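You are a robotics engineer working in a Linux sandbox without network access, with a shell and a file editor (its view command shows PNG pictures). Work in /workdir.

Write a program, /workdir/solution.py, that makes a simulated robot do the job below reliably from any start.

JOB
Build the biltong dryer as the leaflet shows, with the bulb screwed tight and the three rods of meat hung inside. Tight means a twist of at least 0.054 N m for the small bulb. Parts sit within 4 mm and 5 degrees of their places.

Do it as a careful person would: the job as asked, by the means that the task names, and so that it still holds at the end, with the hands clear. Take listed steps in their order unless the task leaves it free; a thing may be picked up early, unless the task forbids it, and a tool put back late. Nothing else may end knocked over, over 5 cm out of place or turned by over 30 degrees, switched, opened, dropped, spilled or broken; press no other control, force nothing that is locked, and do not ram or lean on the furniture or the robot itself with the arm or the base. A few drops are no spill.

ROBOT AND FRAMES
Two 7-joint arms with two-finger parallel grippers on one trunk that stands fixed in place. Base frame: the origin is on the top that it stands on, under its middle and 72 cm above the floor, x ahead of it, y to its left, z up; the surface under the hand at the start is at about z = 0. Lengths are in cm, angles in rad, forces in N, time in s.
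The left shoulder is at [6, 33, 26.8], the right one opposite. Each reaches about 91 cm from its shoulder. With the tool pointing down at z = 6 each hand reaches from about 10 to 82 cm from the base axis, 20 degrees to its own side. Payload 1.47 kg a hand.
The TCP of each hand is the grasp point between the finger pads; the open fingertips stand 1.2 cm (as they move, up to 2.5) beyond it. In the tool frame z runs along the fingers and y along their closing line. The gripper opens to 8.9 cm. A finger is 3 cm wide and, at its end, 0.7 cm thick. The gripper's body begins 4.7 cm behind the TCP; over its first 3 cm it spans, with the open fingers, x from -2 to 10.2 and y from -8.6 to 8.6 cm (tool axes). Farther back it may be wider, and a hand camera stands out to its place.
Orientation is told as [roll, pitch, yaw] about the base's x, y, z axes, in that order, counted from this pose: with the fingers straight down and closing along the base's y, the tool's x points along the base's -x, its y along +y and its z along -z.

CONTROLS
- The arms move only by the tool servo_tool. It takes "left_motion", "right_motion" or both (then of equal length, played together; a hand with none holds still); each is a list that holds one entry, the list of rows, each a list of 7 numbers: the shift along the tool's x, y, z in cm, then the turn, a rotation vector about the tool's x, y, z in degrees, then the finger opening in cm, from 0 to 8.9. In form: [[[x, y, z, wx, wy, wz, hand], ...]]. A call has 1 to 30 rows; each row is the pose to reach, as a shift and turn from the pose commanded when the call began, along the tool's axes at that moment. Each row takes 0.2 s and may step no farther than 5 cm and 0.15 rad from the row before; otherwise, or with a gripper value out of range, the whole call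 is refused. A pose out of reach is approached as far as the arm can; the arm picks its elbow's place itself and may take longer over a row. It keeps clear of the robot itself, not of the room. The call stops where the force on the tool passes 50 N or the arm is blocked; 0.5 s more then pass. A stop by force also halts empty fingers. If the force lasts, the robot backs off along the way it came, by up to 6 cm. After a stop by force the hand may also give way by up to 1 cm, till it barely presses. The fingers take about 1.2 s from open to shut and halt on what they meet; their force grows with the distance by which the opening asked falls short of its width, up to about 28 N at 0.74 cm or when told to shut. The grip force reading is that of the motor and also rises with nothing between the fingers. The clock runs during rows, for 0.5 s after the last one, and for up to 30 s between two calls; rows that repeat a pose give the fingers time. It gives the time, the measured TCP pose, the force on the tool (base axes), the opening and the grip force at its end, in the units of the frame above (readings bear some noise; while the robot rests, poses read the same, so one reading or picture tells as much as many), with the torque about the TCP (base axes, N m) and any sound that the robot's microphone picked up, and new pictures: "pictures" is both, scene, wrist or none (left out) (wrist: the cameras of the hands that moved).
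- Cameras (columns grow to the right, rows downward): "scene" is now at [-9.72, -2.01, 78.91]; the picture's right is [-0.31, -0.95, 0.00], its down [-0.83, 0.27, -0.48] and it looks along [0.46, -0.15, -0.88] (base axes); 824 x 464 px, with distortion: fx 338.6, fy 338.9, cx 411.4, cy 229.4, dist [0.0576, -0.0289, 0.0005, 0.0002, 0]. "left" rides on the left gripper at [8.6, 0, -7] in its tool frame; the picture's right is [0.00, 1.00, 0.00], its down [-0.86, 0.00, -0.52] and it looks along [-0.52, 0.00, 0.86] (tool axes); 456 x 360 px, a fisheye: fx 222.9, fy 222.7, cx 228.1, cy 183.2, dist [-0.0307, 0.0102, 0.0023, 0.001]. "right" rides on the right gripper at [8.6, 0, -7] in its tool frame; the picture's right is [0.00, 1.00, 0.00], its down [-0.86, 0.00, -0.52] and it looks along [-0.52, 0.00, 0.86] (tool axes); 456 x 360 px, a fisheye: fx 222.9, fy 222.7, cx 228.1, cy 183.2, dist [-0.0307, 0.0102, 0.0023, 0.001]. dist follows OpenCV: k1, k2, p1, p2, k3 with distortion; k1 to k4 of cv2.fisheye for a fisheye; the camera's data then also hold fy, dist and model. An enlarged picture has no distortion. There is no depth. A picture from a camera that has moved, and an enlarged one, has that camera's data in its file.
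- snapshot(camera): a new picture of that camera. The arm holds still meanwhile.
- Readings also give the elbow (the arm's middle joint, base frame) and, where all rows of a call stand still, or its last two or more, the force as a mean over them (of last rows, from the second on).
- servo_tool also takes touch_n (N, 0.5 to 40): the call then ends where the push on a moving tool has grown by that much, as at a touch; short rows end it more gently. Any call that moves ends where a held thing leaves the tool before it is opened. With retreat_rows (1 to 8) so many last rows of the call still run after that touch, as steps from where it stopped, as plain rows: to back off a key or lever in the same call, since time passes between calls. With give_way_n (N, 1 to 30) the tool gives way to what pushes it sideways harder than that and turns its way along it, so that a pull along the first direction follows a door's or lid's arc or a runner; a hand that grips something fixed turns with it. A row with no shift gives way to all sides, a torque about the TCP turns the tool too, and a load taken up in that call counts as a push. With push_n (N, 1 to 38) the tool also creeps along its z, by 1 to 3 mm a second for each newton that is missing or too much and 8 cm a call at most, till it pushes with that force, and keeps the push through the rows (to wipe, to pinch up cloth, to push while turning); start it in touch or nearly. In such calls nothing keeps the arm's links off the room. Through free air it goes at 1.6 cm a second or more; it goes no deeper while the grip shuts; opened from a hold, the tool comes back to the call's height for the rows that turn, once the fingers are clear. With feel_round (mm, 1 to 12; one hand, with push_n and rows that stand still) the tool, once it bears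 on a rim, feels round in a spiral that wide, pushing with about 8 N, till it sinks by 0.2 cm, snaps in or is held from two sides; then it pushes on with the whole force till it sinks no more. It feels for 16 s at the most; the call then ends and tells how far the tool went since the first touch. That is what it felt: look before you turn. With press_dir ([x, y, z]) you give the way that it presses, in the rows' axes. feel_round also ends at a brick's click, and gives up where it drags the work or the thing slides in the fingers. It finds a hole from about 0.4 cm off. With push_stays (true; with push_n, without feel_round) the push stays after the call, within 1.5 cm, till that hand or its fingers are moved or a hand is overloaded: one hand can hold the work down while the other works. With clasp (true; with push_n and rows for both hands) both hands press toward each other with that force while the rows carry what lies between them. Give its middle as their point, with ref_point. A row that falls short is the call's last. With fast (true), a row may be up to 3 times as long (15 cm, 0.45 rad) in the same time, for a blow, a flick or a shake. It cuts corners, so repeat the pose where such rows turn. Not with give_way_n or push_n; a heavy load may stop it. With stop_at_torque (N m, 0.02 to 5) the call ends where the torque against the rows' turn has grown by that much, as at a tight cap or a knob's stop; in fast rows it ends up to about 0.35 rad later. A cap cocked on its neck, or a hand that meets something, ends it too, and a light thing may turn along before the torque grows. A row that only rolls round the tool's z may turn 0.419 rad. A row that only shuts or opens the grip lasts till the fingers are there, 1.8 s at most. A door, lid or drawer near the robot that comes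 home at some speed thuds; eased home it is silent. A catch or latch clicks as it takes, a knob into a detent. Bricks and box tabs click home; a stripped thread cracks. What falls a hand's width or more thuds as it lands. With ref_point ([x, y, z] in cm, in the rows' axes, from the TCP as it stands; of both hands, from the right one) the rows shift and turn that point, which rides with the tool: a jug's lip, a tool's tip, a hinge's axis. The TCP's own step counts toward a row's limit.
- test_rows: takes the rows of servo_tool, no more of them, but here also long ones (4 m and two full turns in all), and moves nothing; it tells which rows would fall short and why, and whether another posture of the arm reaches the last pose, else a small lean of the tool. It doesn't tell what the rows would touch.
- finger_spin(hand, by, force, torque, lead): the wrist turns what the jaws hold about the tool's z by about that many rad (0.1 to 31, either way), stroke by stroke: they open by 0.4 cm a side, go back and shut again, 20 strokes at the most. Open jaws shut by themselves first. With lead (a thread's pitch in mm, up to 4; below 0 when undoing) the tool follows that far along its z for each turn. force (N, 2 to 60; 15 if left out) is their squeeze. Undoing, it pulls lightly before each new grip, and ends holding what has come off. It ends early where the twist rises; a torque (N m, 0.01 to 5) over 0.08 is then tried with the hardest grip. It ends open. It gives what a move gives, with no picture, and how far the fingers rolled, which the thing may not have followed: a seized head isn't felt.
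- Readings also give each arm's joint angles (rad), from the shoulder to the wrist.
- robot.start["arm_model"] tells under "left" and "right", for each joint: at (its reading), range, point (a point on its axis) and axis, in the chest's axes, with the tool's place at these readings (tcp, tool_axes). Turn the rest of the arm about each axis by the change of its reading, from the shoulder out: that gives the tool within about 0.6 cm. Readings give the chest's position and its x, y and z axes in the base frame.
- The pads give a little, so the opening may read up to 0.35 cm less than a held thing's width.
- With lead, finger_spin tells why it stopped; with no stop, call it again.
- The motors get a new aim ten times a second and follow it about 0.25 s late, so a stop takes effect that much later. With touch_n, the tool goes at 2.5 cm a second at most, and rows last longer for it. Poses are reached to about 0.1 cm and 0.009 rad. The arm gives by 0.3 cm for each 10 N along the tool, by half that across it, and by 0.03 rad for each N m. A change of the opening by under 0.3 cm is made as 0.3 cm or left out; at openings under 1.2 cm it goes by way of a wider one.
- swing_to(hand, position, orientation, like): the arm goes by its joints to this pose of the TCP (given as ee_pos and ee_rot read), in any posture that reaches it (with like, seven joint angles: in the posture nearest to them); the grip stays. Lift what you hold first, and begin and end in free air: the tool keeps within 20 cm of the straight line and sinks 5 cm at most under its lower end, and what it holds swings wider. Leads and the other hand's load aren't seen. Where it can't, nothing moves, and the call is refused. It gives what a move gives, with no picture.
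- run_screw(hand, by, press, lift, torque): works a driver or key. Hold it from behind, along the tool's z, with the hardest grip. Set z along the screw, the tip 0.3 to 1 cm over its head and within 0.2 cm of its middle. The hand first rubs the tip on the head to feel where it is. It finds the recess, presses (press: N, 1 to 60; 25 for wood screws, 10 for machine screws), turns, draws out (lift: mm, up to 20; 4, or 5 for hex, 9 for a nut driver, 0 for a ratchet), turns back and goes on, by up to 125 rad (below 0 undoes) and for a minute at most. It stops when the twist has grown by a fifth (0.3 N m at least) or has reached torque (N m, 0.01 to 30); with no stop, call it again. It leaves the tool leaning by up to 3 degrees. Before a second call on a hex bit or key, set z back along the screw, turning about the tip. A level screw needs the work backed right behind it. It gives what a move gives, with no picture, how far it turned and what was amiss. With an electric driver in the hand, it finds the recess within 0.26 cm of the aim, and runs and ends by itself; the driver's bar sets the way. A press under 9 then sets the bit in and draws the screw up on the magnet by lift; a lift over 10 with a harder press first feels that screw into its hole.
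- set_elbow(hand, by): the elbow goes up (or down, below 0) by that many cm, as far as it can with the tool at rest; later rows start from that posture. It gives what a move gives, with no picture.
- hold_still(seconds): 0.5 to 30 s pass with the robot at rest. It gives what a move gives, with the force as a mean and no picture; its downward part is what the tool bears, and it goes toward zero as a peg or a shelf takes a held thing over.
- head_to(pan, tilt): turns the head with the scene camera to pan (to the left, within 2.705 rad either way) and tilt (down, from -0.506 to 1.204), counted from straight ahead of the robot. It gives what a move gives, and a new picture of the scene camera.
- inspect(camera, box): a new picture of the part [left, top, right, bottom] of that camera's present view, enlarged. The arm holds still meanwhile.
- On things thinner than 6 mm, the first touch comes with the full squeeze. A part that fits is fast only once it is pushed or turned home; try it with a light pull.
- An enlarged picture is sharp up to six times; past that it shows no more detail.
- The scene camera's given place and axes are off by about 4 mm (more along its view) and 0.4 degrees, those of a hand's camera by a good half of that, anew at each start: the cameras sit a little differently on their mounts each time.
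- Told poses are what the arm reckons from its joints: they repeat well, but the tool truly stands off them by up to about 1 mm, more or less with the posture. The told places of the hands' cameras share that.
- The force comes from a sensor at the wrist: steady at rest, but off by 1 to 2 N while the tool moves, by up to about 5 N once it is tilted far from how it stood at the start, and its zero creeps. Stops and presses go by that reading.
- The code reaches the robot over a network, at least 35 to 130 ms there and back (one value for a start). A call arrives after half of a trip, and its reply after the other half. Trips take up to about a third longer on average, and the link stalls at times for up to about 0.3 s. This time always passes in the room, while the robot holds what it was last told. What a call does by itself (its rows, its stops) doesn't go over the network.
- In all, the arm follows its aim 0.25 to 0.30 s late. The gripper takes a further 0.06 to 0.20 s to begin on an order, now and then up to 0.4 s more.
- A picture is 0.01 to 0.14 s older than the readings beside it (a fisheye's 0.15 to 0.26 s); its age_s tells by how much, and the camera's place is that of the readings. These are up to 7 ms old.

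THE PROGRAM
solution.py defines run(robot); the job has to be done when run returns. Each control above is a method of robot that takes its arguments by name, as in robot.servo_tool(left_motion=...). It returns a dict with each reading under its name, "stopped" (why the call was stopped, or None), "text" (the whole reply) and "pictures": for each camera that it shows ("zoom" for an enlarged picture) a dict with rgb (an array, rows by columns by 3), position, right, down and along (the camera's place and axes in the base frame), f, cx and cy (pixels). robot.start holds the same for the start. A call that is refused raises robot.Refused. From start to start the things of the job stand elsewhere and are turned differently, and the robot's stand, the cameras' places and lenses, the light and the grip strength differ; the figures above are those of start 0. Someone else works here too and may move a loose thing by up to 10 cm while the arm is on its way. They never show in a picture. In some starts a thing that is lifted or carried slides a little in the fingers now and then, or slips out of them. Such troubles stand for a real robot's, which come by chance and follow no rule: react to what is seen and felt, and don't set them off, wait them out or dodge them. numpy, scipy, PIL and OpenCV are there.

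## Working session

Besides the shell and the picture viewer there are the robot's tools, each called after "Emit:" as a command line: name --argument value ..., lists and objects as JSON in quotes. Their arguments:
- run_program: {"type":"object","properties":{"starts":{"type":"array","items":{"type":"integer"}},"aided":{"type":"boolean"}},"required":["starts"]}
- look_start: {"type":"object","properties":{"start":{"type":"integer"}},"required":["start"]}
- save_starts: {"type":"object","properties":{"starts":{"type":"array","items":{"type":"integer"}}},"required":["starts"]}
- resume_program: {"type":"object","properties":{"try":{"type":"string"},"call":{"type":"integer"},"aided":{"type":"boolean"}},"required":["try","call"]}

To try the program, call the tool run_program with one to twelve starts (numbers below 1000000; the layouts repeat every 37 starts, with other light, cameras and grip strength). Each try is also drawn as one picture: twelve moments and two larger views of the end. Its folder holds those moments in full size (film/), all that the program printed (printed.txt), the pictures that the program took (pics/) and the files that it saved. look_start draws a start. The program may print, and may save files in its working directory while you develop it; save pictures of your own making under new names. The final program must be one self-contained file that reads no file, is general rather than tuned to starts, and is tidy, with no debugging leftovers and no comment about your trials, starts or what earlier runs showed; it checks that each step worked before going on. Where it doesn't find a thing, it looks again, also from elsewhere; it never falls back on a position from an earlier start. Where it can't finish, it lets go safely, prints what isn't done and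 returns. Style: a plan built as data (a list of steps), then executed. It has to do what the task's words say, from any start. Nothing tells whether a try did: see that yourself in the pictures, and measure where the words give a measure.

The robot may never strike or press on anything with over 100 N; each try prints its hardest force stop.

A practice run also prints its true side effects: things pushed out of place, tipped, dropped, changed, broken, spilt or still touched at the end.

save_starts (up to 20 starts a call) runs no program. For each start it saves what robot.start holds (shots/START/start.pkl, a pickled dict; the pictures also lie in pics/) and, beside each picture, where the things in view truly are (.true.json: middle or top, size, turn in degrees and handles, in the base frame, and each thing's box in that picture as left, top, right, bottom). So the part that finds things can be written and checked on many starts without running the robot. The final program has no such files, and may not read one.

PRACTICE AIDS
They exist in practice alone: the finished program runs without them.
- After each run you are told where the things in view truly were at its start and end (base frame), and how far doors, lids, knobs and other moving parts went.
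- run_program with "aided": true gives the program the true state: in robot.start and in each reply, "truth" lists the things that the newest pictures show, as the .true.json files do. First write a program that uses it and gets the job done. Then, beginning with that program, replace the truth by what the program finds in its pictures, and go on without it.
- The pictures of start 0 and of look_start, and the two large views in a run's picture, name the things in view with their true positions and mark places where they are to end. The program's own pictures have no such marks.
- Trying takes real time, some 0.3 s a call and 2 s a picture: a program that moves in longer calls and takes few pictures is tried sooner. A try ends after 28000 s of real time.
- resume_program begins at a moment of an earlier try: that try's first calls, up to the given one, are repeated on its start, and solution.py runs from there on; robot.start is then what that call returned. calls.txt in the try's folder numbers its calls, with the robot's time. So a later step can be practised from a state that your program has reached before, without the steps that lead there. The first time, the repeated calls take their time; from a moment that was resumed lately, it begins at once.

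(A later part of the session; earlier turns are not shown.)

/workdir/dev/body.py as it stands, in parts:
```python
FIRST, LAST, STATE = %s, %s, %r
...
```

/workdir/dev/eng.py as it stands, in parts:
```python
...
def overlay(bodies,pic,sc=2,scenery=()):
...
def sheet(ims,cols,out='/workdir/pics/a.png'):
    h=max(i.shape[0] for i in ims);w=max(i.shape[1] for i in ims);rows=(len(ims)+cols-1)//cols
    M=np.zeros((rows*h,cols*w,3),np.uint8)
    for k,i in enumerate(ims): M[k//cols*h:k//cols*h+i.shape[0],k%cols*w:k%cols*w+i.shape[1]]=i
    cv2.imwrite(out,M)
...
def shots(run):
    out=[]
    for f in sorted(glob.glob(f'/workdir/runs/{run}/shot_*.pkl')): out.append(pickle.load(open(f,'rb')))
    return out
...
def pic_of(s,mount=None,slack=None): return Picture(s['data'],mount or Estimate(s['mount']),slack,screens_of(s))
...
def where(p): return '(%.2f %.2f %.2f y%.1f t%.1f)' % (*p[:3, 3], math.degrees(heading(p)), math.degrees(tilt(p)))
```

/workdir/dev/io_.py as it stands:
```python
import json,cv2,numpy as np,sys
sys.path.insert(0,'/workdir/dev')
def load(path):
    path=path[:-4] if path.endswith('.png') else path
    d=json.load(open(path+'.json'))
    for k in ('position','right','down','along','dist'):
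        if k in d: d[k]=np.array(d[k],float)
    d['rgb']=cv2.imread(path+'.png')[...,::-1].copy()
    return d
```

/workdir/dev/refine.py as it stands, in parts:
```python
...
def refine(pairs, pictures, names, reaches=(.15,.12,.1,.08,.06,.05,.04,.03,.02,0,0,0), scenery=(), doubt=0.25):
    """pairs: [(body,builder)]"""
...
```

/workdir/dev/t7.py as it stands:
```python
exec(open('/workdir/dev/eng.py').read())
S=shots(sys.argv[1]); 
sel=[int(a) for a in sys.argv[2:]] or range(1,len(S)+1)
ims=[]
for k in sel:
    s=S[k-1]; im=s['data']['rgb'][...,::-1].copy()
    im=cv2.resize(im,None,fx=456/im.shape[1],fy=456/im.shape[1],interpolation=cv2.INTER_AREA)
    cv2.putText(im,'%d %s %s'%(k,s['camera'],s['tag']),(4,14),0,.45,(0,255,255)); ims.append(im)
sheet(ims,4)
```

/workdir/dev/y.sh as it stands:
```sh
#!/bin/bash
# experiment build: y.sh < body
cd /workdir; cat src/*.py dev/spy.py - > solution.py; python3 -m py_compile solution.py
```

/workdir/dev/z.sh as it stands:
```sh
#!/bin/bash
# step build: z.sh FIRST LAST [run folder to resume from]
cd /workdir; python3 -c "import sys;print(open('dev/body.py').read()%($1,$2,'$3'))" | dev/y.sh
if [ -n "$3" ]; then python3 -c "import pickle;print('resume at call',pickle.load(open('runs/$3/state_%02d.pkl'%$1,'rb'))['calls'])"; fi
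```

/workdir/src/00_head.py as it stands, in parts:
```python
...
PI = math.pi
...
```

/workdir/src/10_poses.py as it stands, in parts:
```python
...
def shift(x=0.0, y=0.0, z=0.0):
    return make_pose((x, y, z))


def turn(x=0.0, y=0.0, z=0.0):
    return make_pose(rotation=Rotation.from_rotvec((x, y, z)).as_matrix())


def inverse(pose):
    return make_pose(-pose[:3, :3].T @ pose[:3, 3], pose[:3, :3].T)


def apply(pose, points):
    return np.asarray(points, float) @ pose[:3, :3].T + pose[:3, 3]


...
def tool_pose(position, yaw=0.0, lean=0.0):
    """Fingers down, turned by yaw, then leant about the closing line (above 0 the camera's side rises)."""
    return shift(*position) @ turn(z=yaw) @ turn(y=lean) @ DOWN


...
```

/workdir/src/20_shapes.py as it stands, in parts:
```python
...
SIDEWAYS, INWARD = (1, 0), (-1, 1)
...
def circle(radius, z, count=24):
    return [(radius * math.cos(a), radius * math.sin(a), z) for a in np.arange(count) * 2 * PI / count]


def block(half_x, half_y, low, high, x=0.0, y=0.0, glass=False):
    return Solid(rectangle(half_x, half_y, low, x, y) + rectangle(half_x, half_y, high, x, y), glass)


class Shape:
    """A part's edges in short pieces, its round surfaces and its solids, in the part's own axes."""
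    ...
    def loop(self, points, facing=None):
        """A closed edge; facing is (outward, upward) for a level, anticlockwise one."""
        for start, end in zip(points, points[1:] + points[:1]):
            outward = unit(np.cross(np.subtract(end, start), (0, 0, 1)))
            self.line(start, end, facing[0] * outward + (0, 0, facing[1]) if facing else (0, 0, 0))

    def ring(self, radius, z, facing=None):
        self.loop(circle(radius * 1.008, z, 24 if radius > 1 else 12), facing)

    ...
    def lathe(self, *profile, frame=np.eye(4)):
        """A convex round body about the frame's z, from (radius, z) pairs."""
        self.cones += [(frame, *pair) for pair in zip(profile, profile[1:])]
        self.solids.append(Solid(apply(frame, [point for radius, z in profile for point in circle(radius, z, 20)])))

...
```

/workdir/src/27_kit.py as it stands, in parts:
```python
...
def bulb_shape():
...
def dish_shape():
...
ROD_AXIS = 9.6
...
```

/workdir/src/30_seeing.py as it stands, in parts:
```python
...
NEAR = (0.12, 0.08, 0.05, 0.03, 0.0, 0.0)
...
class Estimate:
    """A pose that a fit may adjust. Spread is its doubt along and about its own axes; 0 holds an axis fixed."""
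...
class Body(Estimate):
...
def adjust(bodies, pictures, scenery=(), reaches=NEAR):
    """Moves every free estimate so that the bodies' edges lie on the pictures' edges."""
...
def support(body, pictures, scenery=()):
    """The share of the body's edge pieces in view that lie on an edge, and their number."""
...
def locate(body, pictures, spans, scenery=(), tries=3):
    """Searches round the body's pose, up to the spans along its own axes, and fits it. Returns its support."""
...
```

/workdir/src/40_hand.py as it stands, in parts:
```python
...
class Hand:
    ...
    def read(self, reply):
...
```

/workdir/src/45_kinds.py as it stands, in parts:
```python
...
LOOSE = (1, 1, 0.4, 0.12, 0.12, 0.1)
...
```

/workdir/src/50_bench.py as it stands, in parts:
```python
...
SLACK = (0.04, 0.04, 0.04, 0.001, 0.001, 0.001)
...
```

View /workdir/runs/017_start0/film.png

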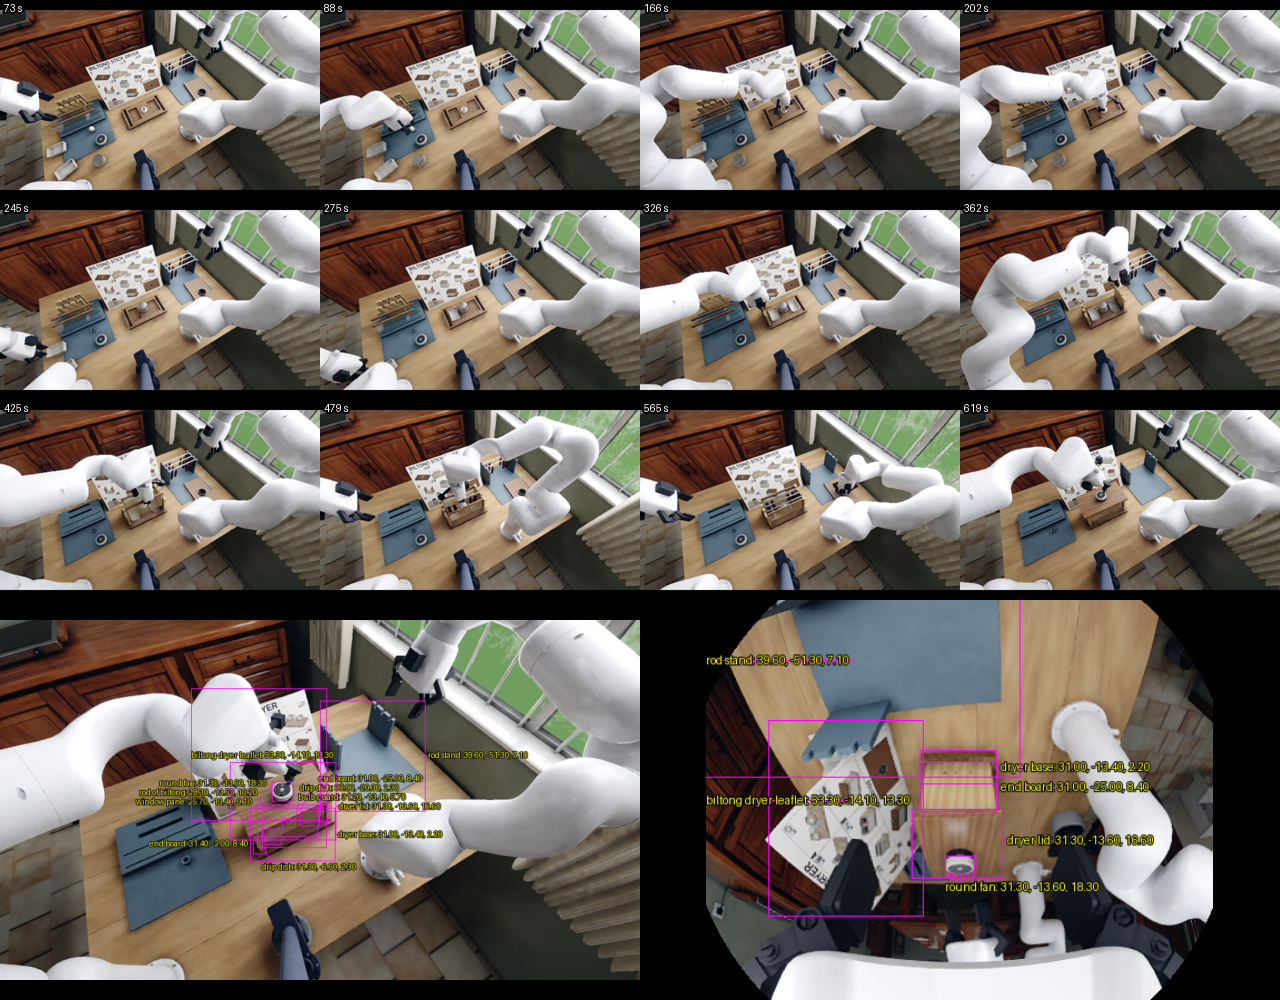

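```bash
cd /workdir
grep -n "examine" runs/017_start0/printed.txt | cut -c1-130; ls runs/017_start0/shot_* | wc -l; cat > dev/t9.py <<'E'
exec(open('/workdir/dev/eng.py').read())
S=shots(sys.argv[1]); sel=[int(a) for a in sys.argv[3:]]
ims=[]
for k in sel:
    s=S[k-1]; im=s['data']['rgb'][...,::-1].copy()
    im=cv2.resize(im,None,fx=600/im.shape[1],fy=600/im.shape[1],interpolation=cv2.INTER_CUBIC)
    cv2.putText(im,'%d %s %s'%(k,s['camera'],s['tag']),(4,14),0,.45,(0,255,255)); ims.append(im)
sheet(ims,int(sys.argv[2]))
E
python3 dev/t9.py 017_start0 3 58 59 60 28 29 30 31 32 33
```

```text
3:   examine pane 0.72 (39.49 22.92 0.49 y-0.1 t0.1) -> (39.49 22.53 0.46 y-0.1 t0.3)
4:   examine pane 0.73 (39.49 22.53 0.46 y-0.1 t0.3) -> (39.50 22.87 0.51 y0.0 t0.1)
5:   examine pane 0.78 (39.50 22.87 0.51 y0.0 t0.1) -> (39.50 22.85 0.52 y-0.0 t0.1)
12:   examine pane 0.92 (36.66 -13.57 2.41 y-0.9 t0.0) -> (36.58 -13.85 2.43 y-0.9 t0.5)
16:   examine pane 0.78 (43.69 22.91 0.48 y-0.1 t0.1) -> (43.74 22.42 0.45 y-0.1 t0.3)
17:   examine pane 0.78 (43.74 22.42 0.45 y-0.1 t0.3) -> (43.72 22.43 0.48 y0.0 t0.2)
18:   examine pane 0.73 (43.72 22.43 0.48 y0.0 t0.2) -> (43.73 22.38 0.46 y0.0 t0.3)
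25:   examine pane 0.84 (25.66 -13.44 2.38 y-0.9 t0.0) -> (25.60 -13.37 2.36 y-0.9 t0.6)
29:   examine rod 0.66 (44.73 -51.23 3.58 y2.4 t0.2) -> (44.71 -50.56 3.60 y2.1 t0.8)
30:   examine rod 0.66 (44.71 -50.56 3.60 y2.1 t0.8) -> (44.70 -50.63 3.58 y2.1 t0.6)
31:   examine rod 0.71 (44.70 -50.63 3.58 y2.1 t0.6) -> (44.70 -50.68 3.57 y2.1 t0.5)
39:   examine rod 0.73 (31.25 -13.51 5.18 y-0.9 t0.0) -> (31.29 -13.58 5.26 y-0.9 t0.0)
43:   examine rod 0.57 (48.93 -51.06 3.59 y2.4 t0.2) -> (48.91 -51.06 3.58 y2.0 t0.2)
44:   examine rod 0.66 (48.91 -51.06 3.58 y2.0 t0.2) -> (48.93 -51.06 3.58 y2.1 t0.2)
45:   examine rod 0.67 (48.93 -51.06 3.58 y2.1 t0.2) -> (48.93 -51.06 3.57 y2.1 t0.3)
53:   examine rod 0.76 (34.47 -13.57 5.17 y-0.8 t0.0) -> (34.44 -13.41 5.14 y-0.5 t0.6)
57:   examine rod 0.57 (53.13 -50.88 3.59 y2.4 t0.2) -> (53.12 -50.88 3.59 y2.7 t0.3)
58:   examine rod 0.61 (53.12 -50.88 3.59 y2.7 t0.3) -> (53.09 -50.88 3.58 y2.5 t0.5)
59:   examine rod 0.56 (53.09 -50.88 3.58 y2.5 t0.5) -> (53.10 -50.88 3.57 y2.7 t0.6)
67:   examine rod 0.84 (28.08 -13.46 5.19 y-0.8 t0.0) -> (28.13 -13.45 5.16 y-0.7 t0.1)
71:   examine lid 0.81 (23.80 -55.41 0.71 y85.2 t0.7) -> (23.80 -55.35 0.67 y85.4 t0.2)
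72:   examine lid 0.80 (23.80 -55.35 0.67 y85.4 t0.2) -> (23.83 -55.38 0.74 y85.4 t0.2)
73:   examine lid 0.82 (23.83 -55.38 0.74 y85.4 t0.2) -> (23.82 -55.37 0.71 y85.4 t0.1)
80:   examine lid 0.81 (31.37 -13.59 15.09 y179.7 t0.0) -> (31.35 -13.59 15.08 y179.4 t0.1)
84:   examine fan 0.61 (25.79 15.61 0.41 y0.0 t8.9) -> (25.48 15.84 0.34 y-0.1 t11.1)
85:   examine fan 0.58 (25.48 15.84 0.34 y-0.1 t11.1) -> (25.43 15.86 0.45 y-0.1 t12.0)
86:   examine fan 0.63 (25.43 15.86 0.45 y-0.1 t12.0) -> (25.63 15.69 0.59 y-0.2 t15.5)
93:   examine fan 0.88 (31.28 -13.59 16.95 y-16.0 t0.0) -> (31.31 -13.66 16.90 y-16.0 t0.4)
65
```

View /workdir/pics/a.png

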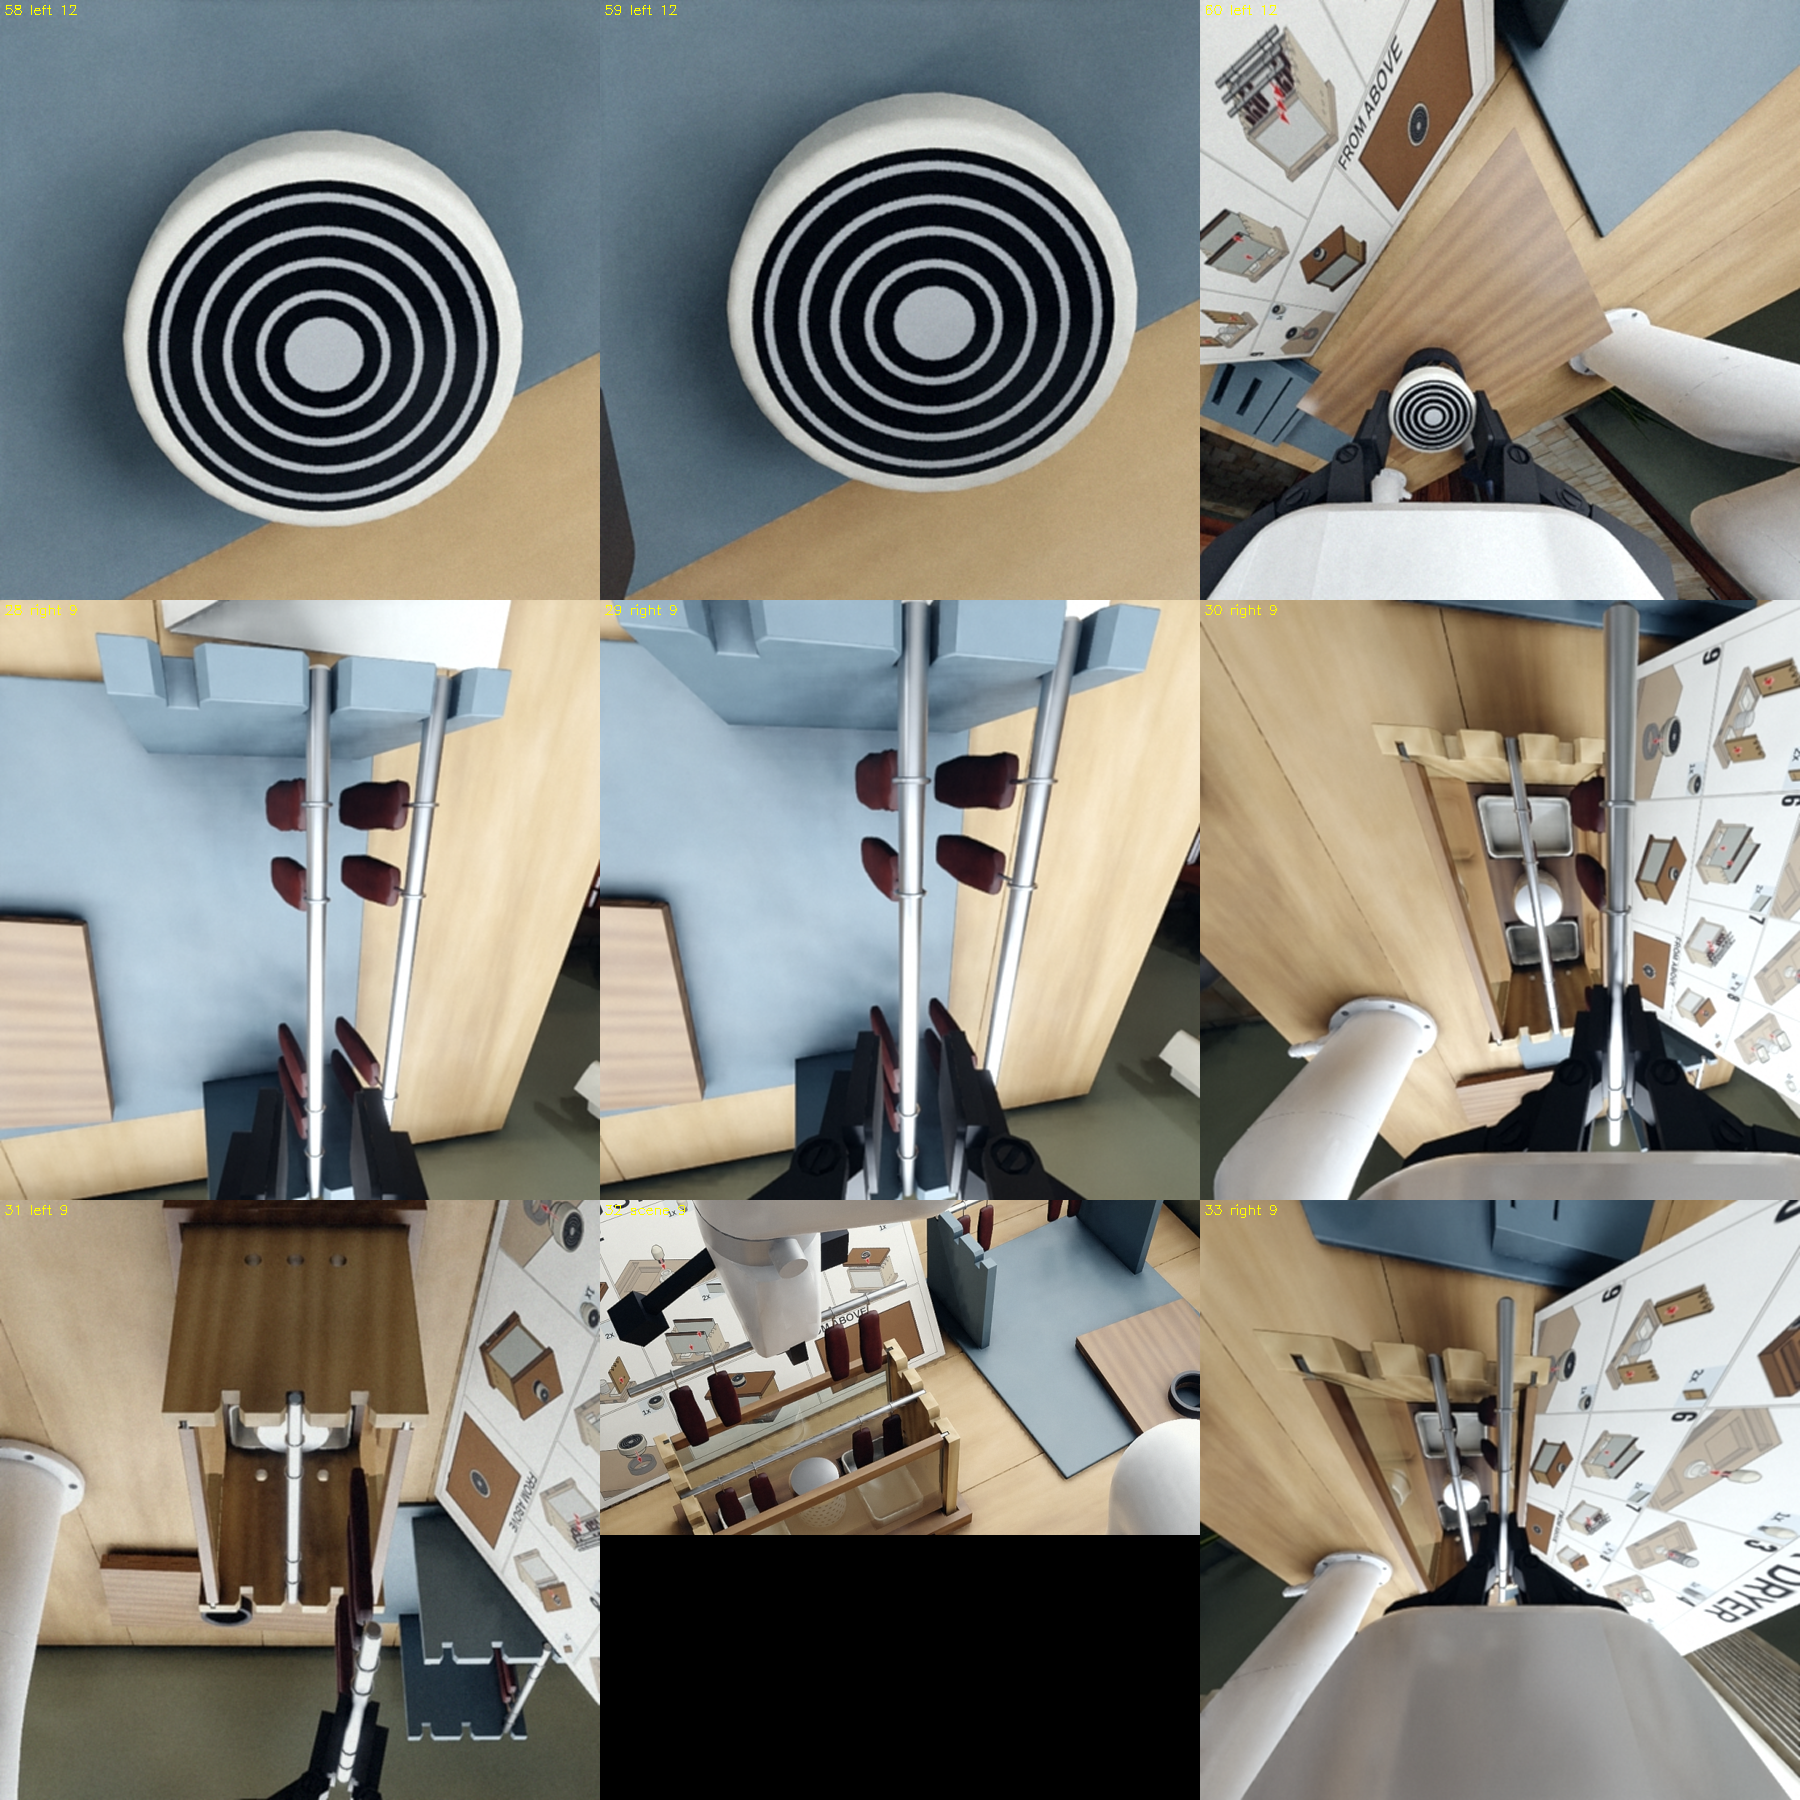

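```bash
cd /workdir && cat > dev/t10.py <<'E'
exec(open('/workdir/dev/eng.py').read())
S=shots('016_start0')
ims=[]
def show(shape,pose,ks,doubt):
    P=[pic_of(S[k-1],None,Estimate(np.eye(4),SLACK)) for k in ks]
    b=Body(shape,pose,doubt); adjust([b],P,(),(.3,.2)+NEAR); print(where(b.pose),support(b,P))
    for p in P: ims.append(overlay([b],p,600/p.rgb.shape[1]))
show(dish_shape(),shift(32.61,38.66,.45)@turn(z=math.radians(84.3))@turn(x=-.1),(20,21),LOOSE)
show(dish_shape(),shift(31.3,-6.6,1.0)@turn(z=-.014),(25,26,27),LOOSE)
show(bulb_shape(),shift(34.0,18.96,.7),(2,),LOOSE)
show(bulb_shape(),shift(31.18,-13.47,3.08),(6,7,8),LOOSE)
sheet(ims,3)
E
python3 dev/t10.py
```

```text
(32.69 38.53 0.41 y84.4 t7.6) (0.8642857142857143, 140)
(31.38 -6.61 1.02 y-1.2 t0.2) (0.7853881278538812, 219)
(33.99 18.98 0.74 y-0.0 t1.3) (0.7857142857142857, 56)
(31.21 -13.42 3.08 y-0.0 t1.7) (0.6547619047619048, 168)
```

View /workdir/pics/a.png

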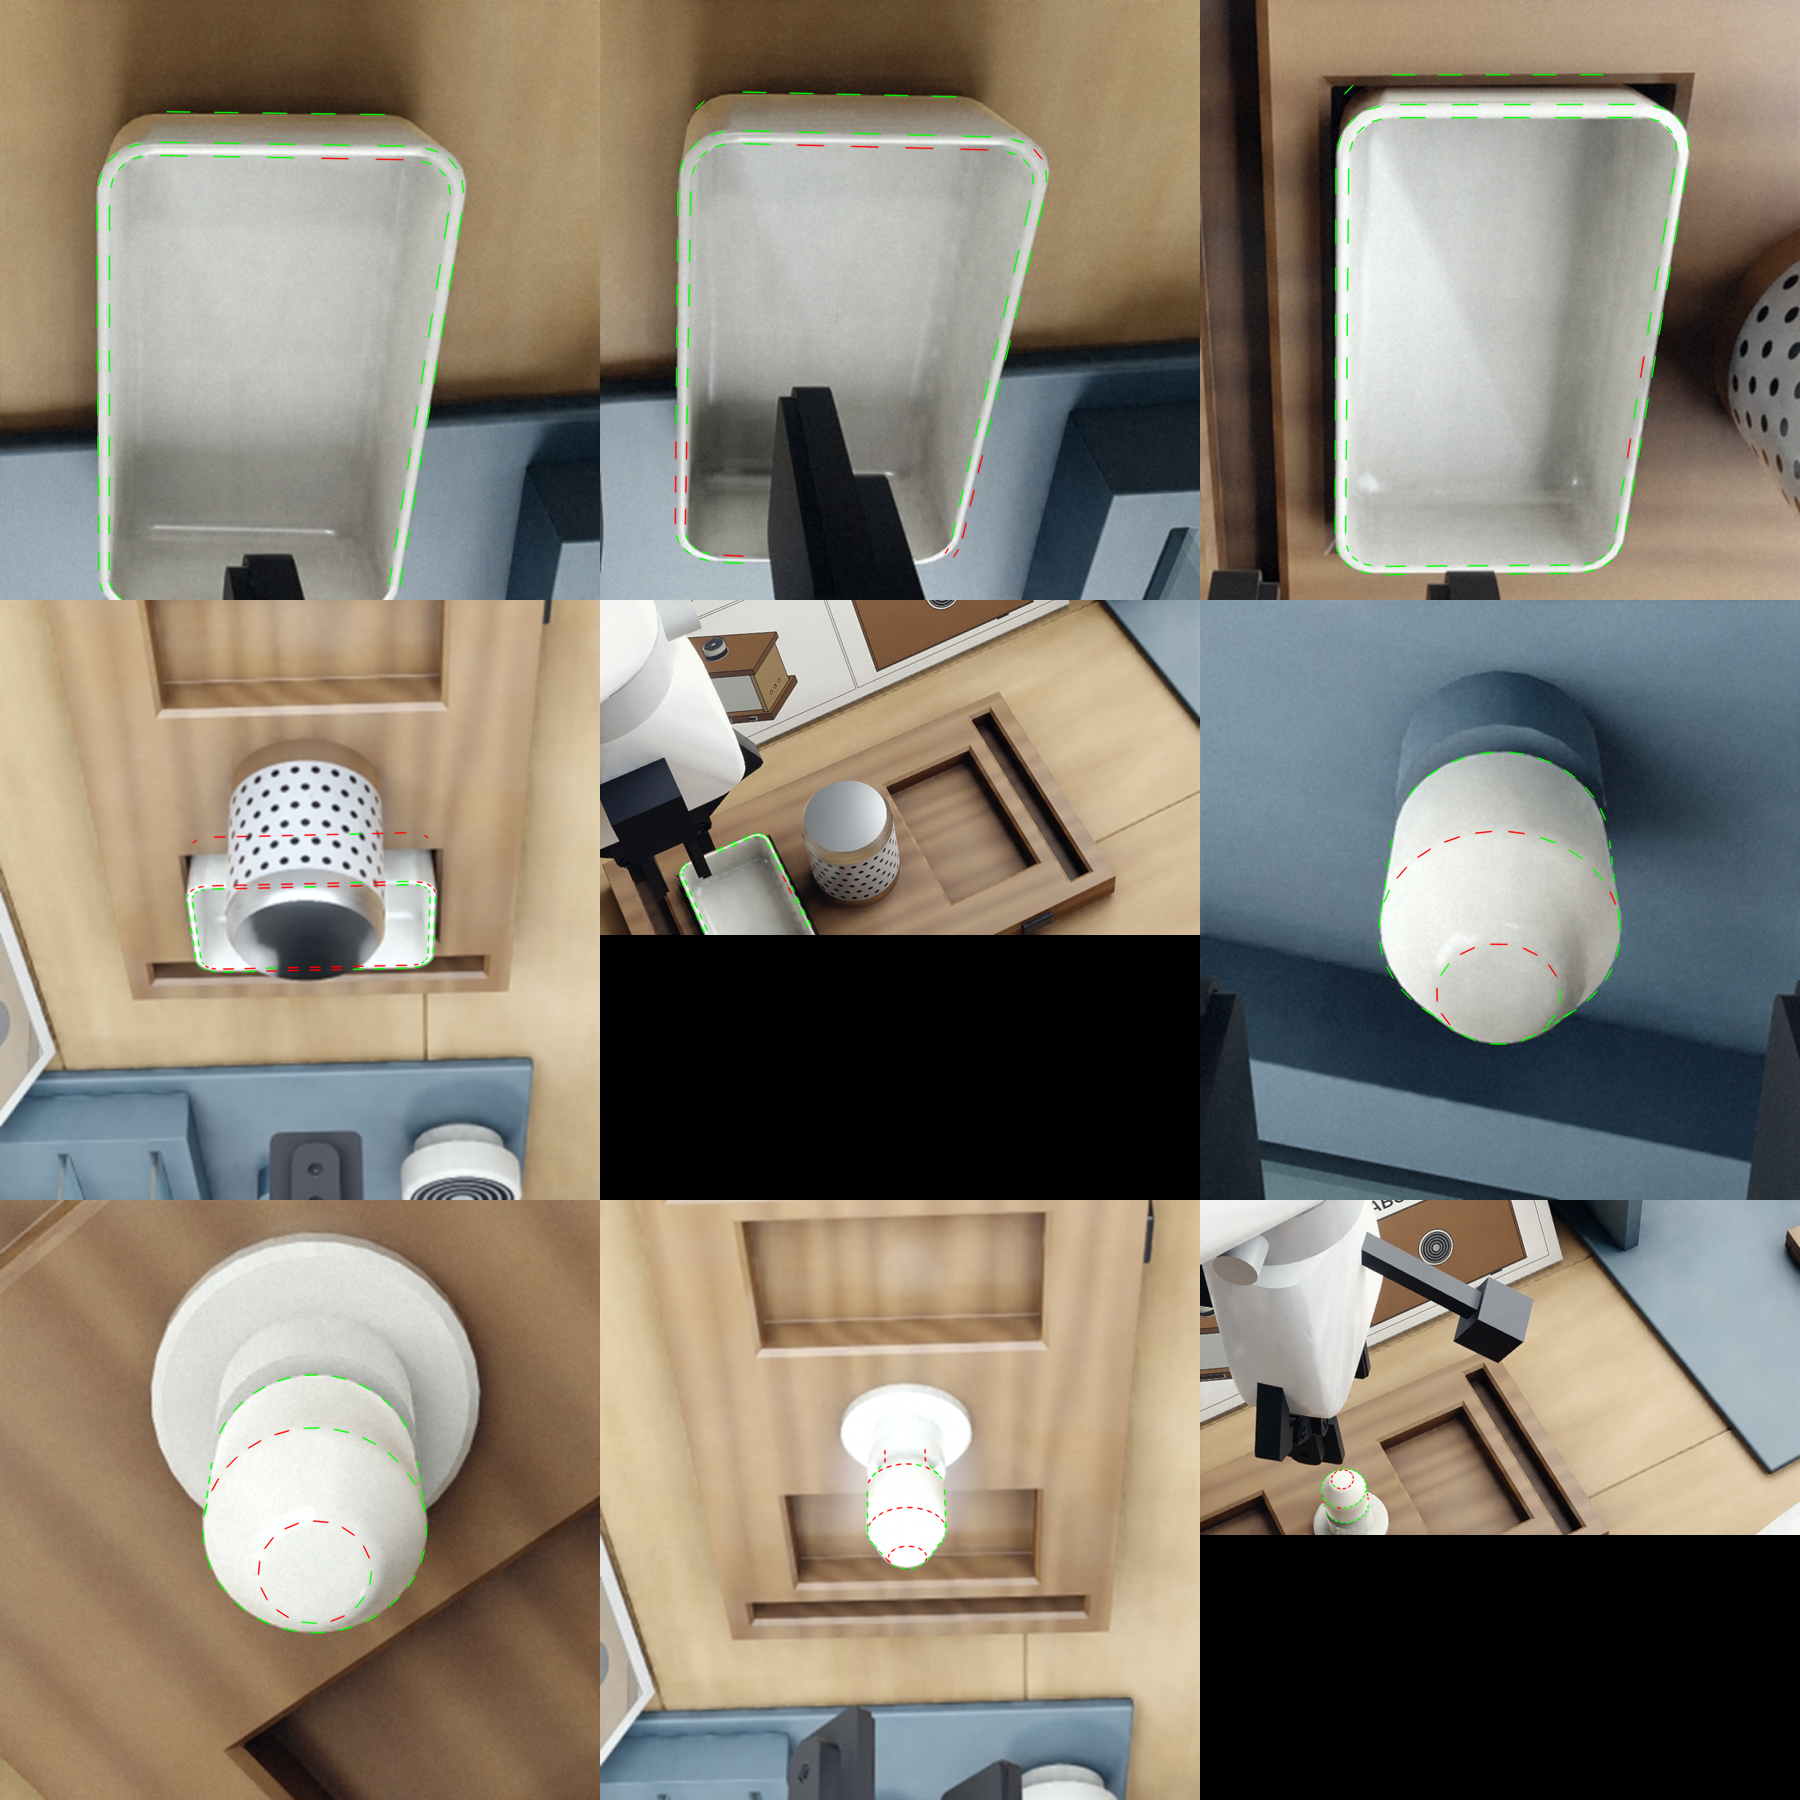

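```bash
cd /workdir && cat > dev/t11.py <<'E'
exec(open('/workdir/dev/eng.py').read())
exec(open('/workdir/dev/refine.py').read())
S=shots('017_start0')
ims=[]
D=dict(R=2.79,z0=1.35,z1=2.85,r0=2.4,r1=2.33,r2=2.22,r3=1.79,r4=1.68,r5=1.35,r6=1.25,r7=.91,r8=.8,r9=.54,rs=2.15)
def fan():
    shape = Shape(0.7)
    shape.lathe((D['rs'], 0), (D['rs'], D['z0']))
    shape.lathe((D['R'], D['z0']), (D['R'], D['z1']), (2.6, 3.0))
    shape.ring(D['R'],D['z0'],SIDEWAYS); shape.ring(D['R'],D['z1'],(-1,.13));shape.ring(D['rs'],0,SIDEWAYS)
    for k in range(10): shape.ring(D['r%d'%k],3.0)
    return shape
P=[pic_of(S[k-1],None,Estimate(np.eye(4),SLACK)) for k in (58,59)]
b=Body(fan(),shift(25.5,16,.7),(.3,.3,.05,.003,.003,0))
print(locate(b,P,(.5,.5,0,0,0,0)),where(b.pose))
refine([(b,fan)],P,list(D),(.03,.02,0,0,0),doubt=.05)
for p in P: ims.append(overlay([b],p,600/p.rgb.shape[1]))
D=dict(L=12.,h1=5.3,h2=8.4,hr=.5,r=.4,mw=.85,mt=8.0,mb=0.3,mx=.45)
def rod():
    shape, frame = Shape(1.0), shift(z=ROD_AXIS) @ turn(x=PI / 2)
    shape.lathe((D['r'], -D['L']), (D['r'], D['L']), frame=frame)
    for side in (-1, 1):
        shape.loop(list(apply(frame, circle(D['r'], side * D['L'], 8))))
        for y in (D['h1'],D['h2']):
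            shape.loop(list(apply(frame, circle(D['hr'], side * y, 8))))
            shape.solids.append(block(D['mx'], D['mw'], D['mb'], D['mt'], y=side * y))
            shape.loop([(0,side*y-D['mw'],D['mb']),(0,side*y+D['mw'],D['mb']),(0,side*y+D['mw'],D['mt']),(0,side*y-D['mw'],D['mt'])])
    shape.solids=shape.solids[:1]
    return shape
P=[pic_of(S[k-1],None,Estimate(np.eye(4),SLACK)) for k in (28,29)]
b=Body(rod(),shift(48.93,-51.06,3.58)@turn(z=.036),(.1,.2,.05,.003,0,.01)); adjust([b],P); print(where(b.pose))
for p in P: ims.append(overlay([b],p,600/p.rgb.shape[1]))
P=[pic_of(S[k-1],None,Estimate(np.eye(4),SLACK)) for k in (30,31,32)]
h=S[29]['hands']['right'][0]
g=shift(z=ROD_AXIS) @ turn(y=-.25)@tool_pose((0,0,1.8),-PI/2)
b=Body(rod(),h@inverse(g),(.1,.2,.05,.003,0,.01)); adjust([b],P); print(where(b.pose))
for p in P[:2]: ims.append(overlay([b],p,600/p.rgb.shape[1]))
sheet(ims,3); A=cv2.imread('/workdir/pics/a.png'); B=overlay([b],P[2],1800/824)[100:800,:1800]
cv2.imwrite('/workdir/pics/a.png',np.vstack([A,B]))
E
python3 dev/t11.py
```

```text
0.7526652452025586 (25.51 15.91 0.80 y0.0 t0.1)
R=2.795(0.015), z0=1.347(0.047), z1=2.813(0.031), r0=2.422(0.012), r1=2.283(0.011), r2=2.280(0.011), r3=1.832(0.010), r4=1.689(0.010), r5=1.399(0.009), r6=1.257(0.009), r7=0.960(0.012), r8=0.815(0.012), r9=0.569(0.012), rs=2.150(0.050)
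  body [25.4727 15.9335  0.7208 -0.0005 -0.0003  0.    ] (1.0, 457)
(48.91 -51.08 3.58 y2.1 t0.0)
(34.56 -13.52 16.92 y-0.7 t0.2)
```

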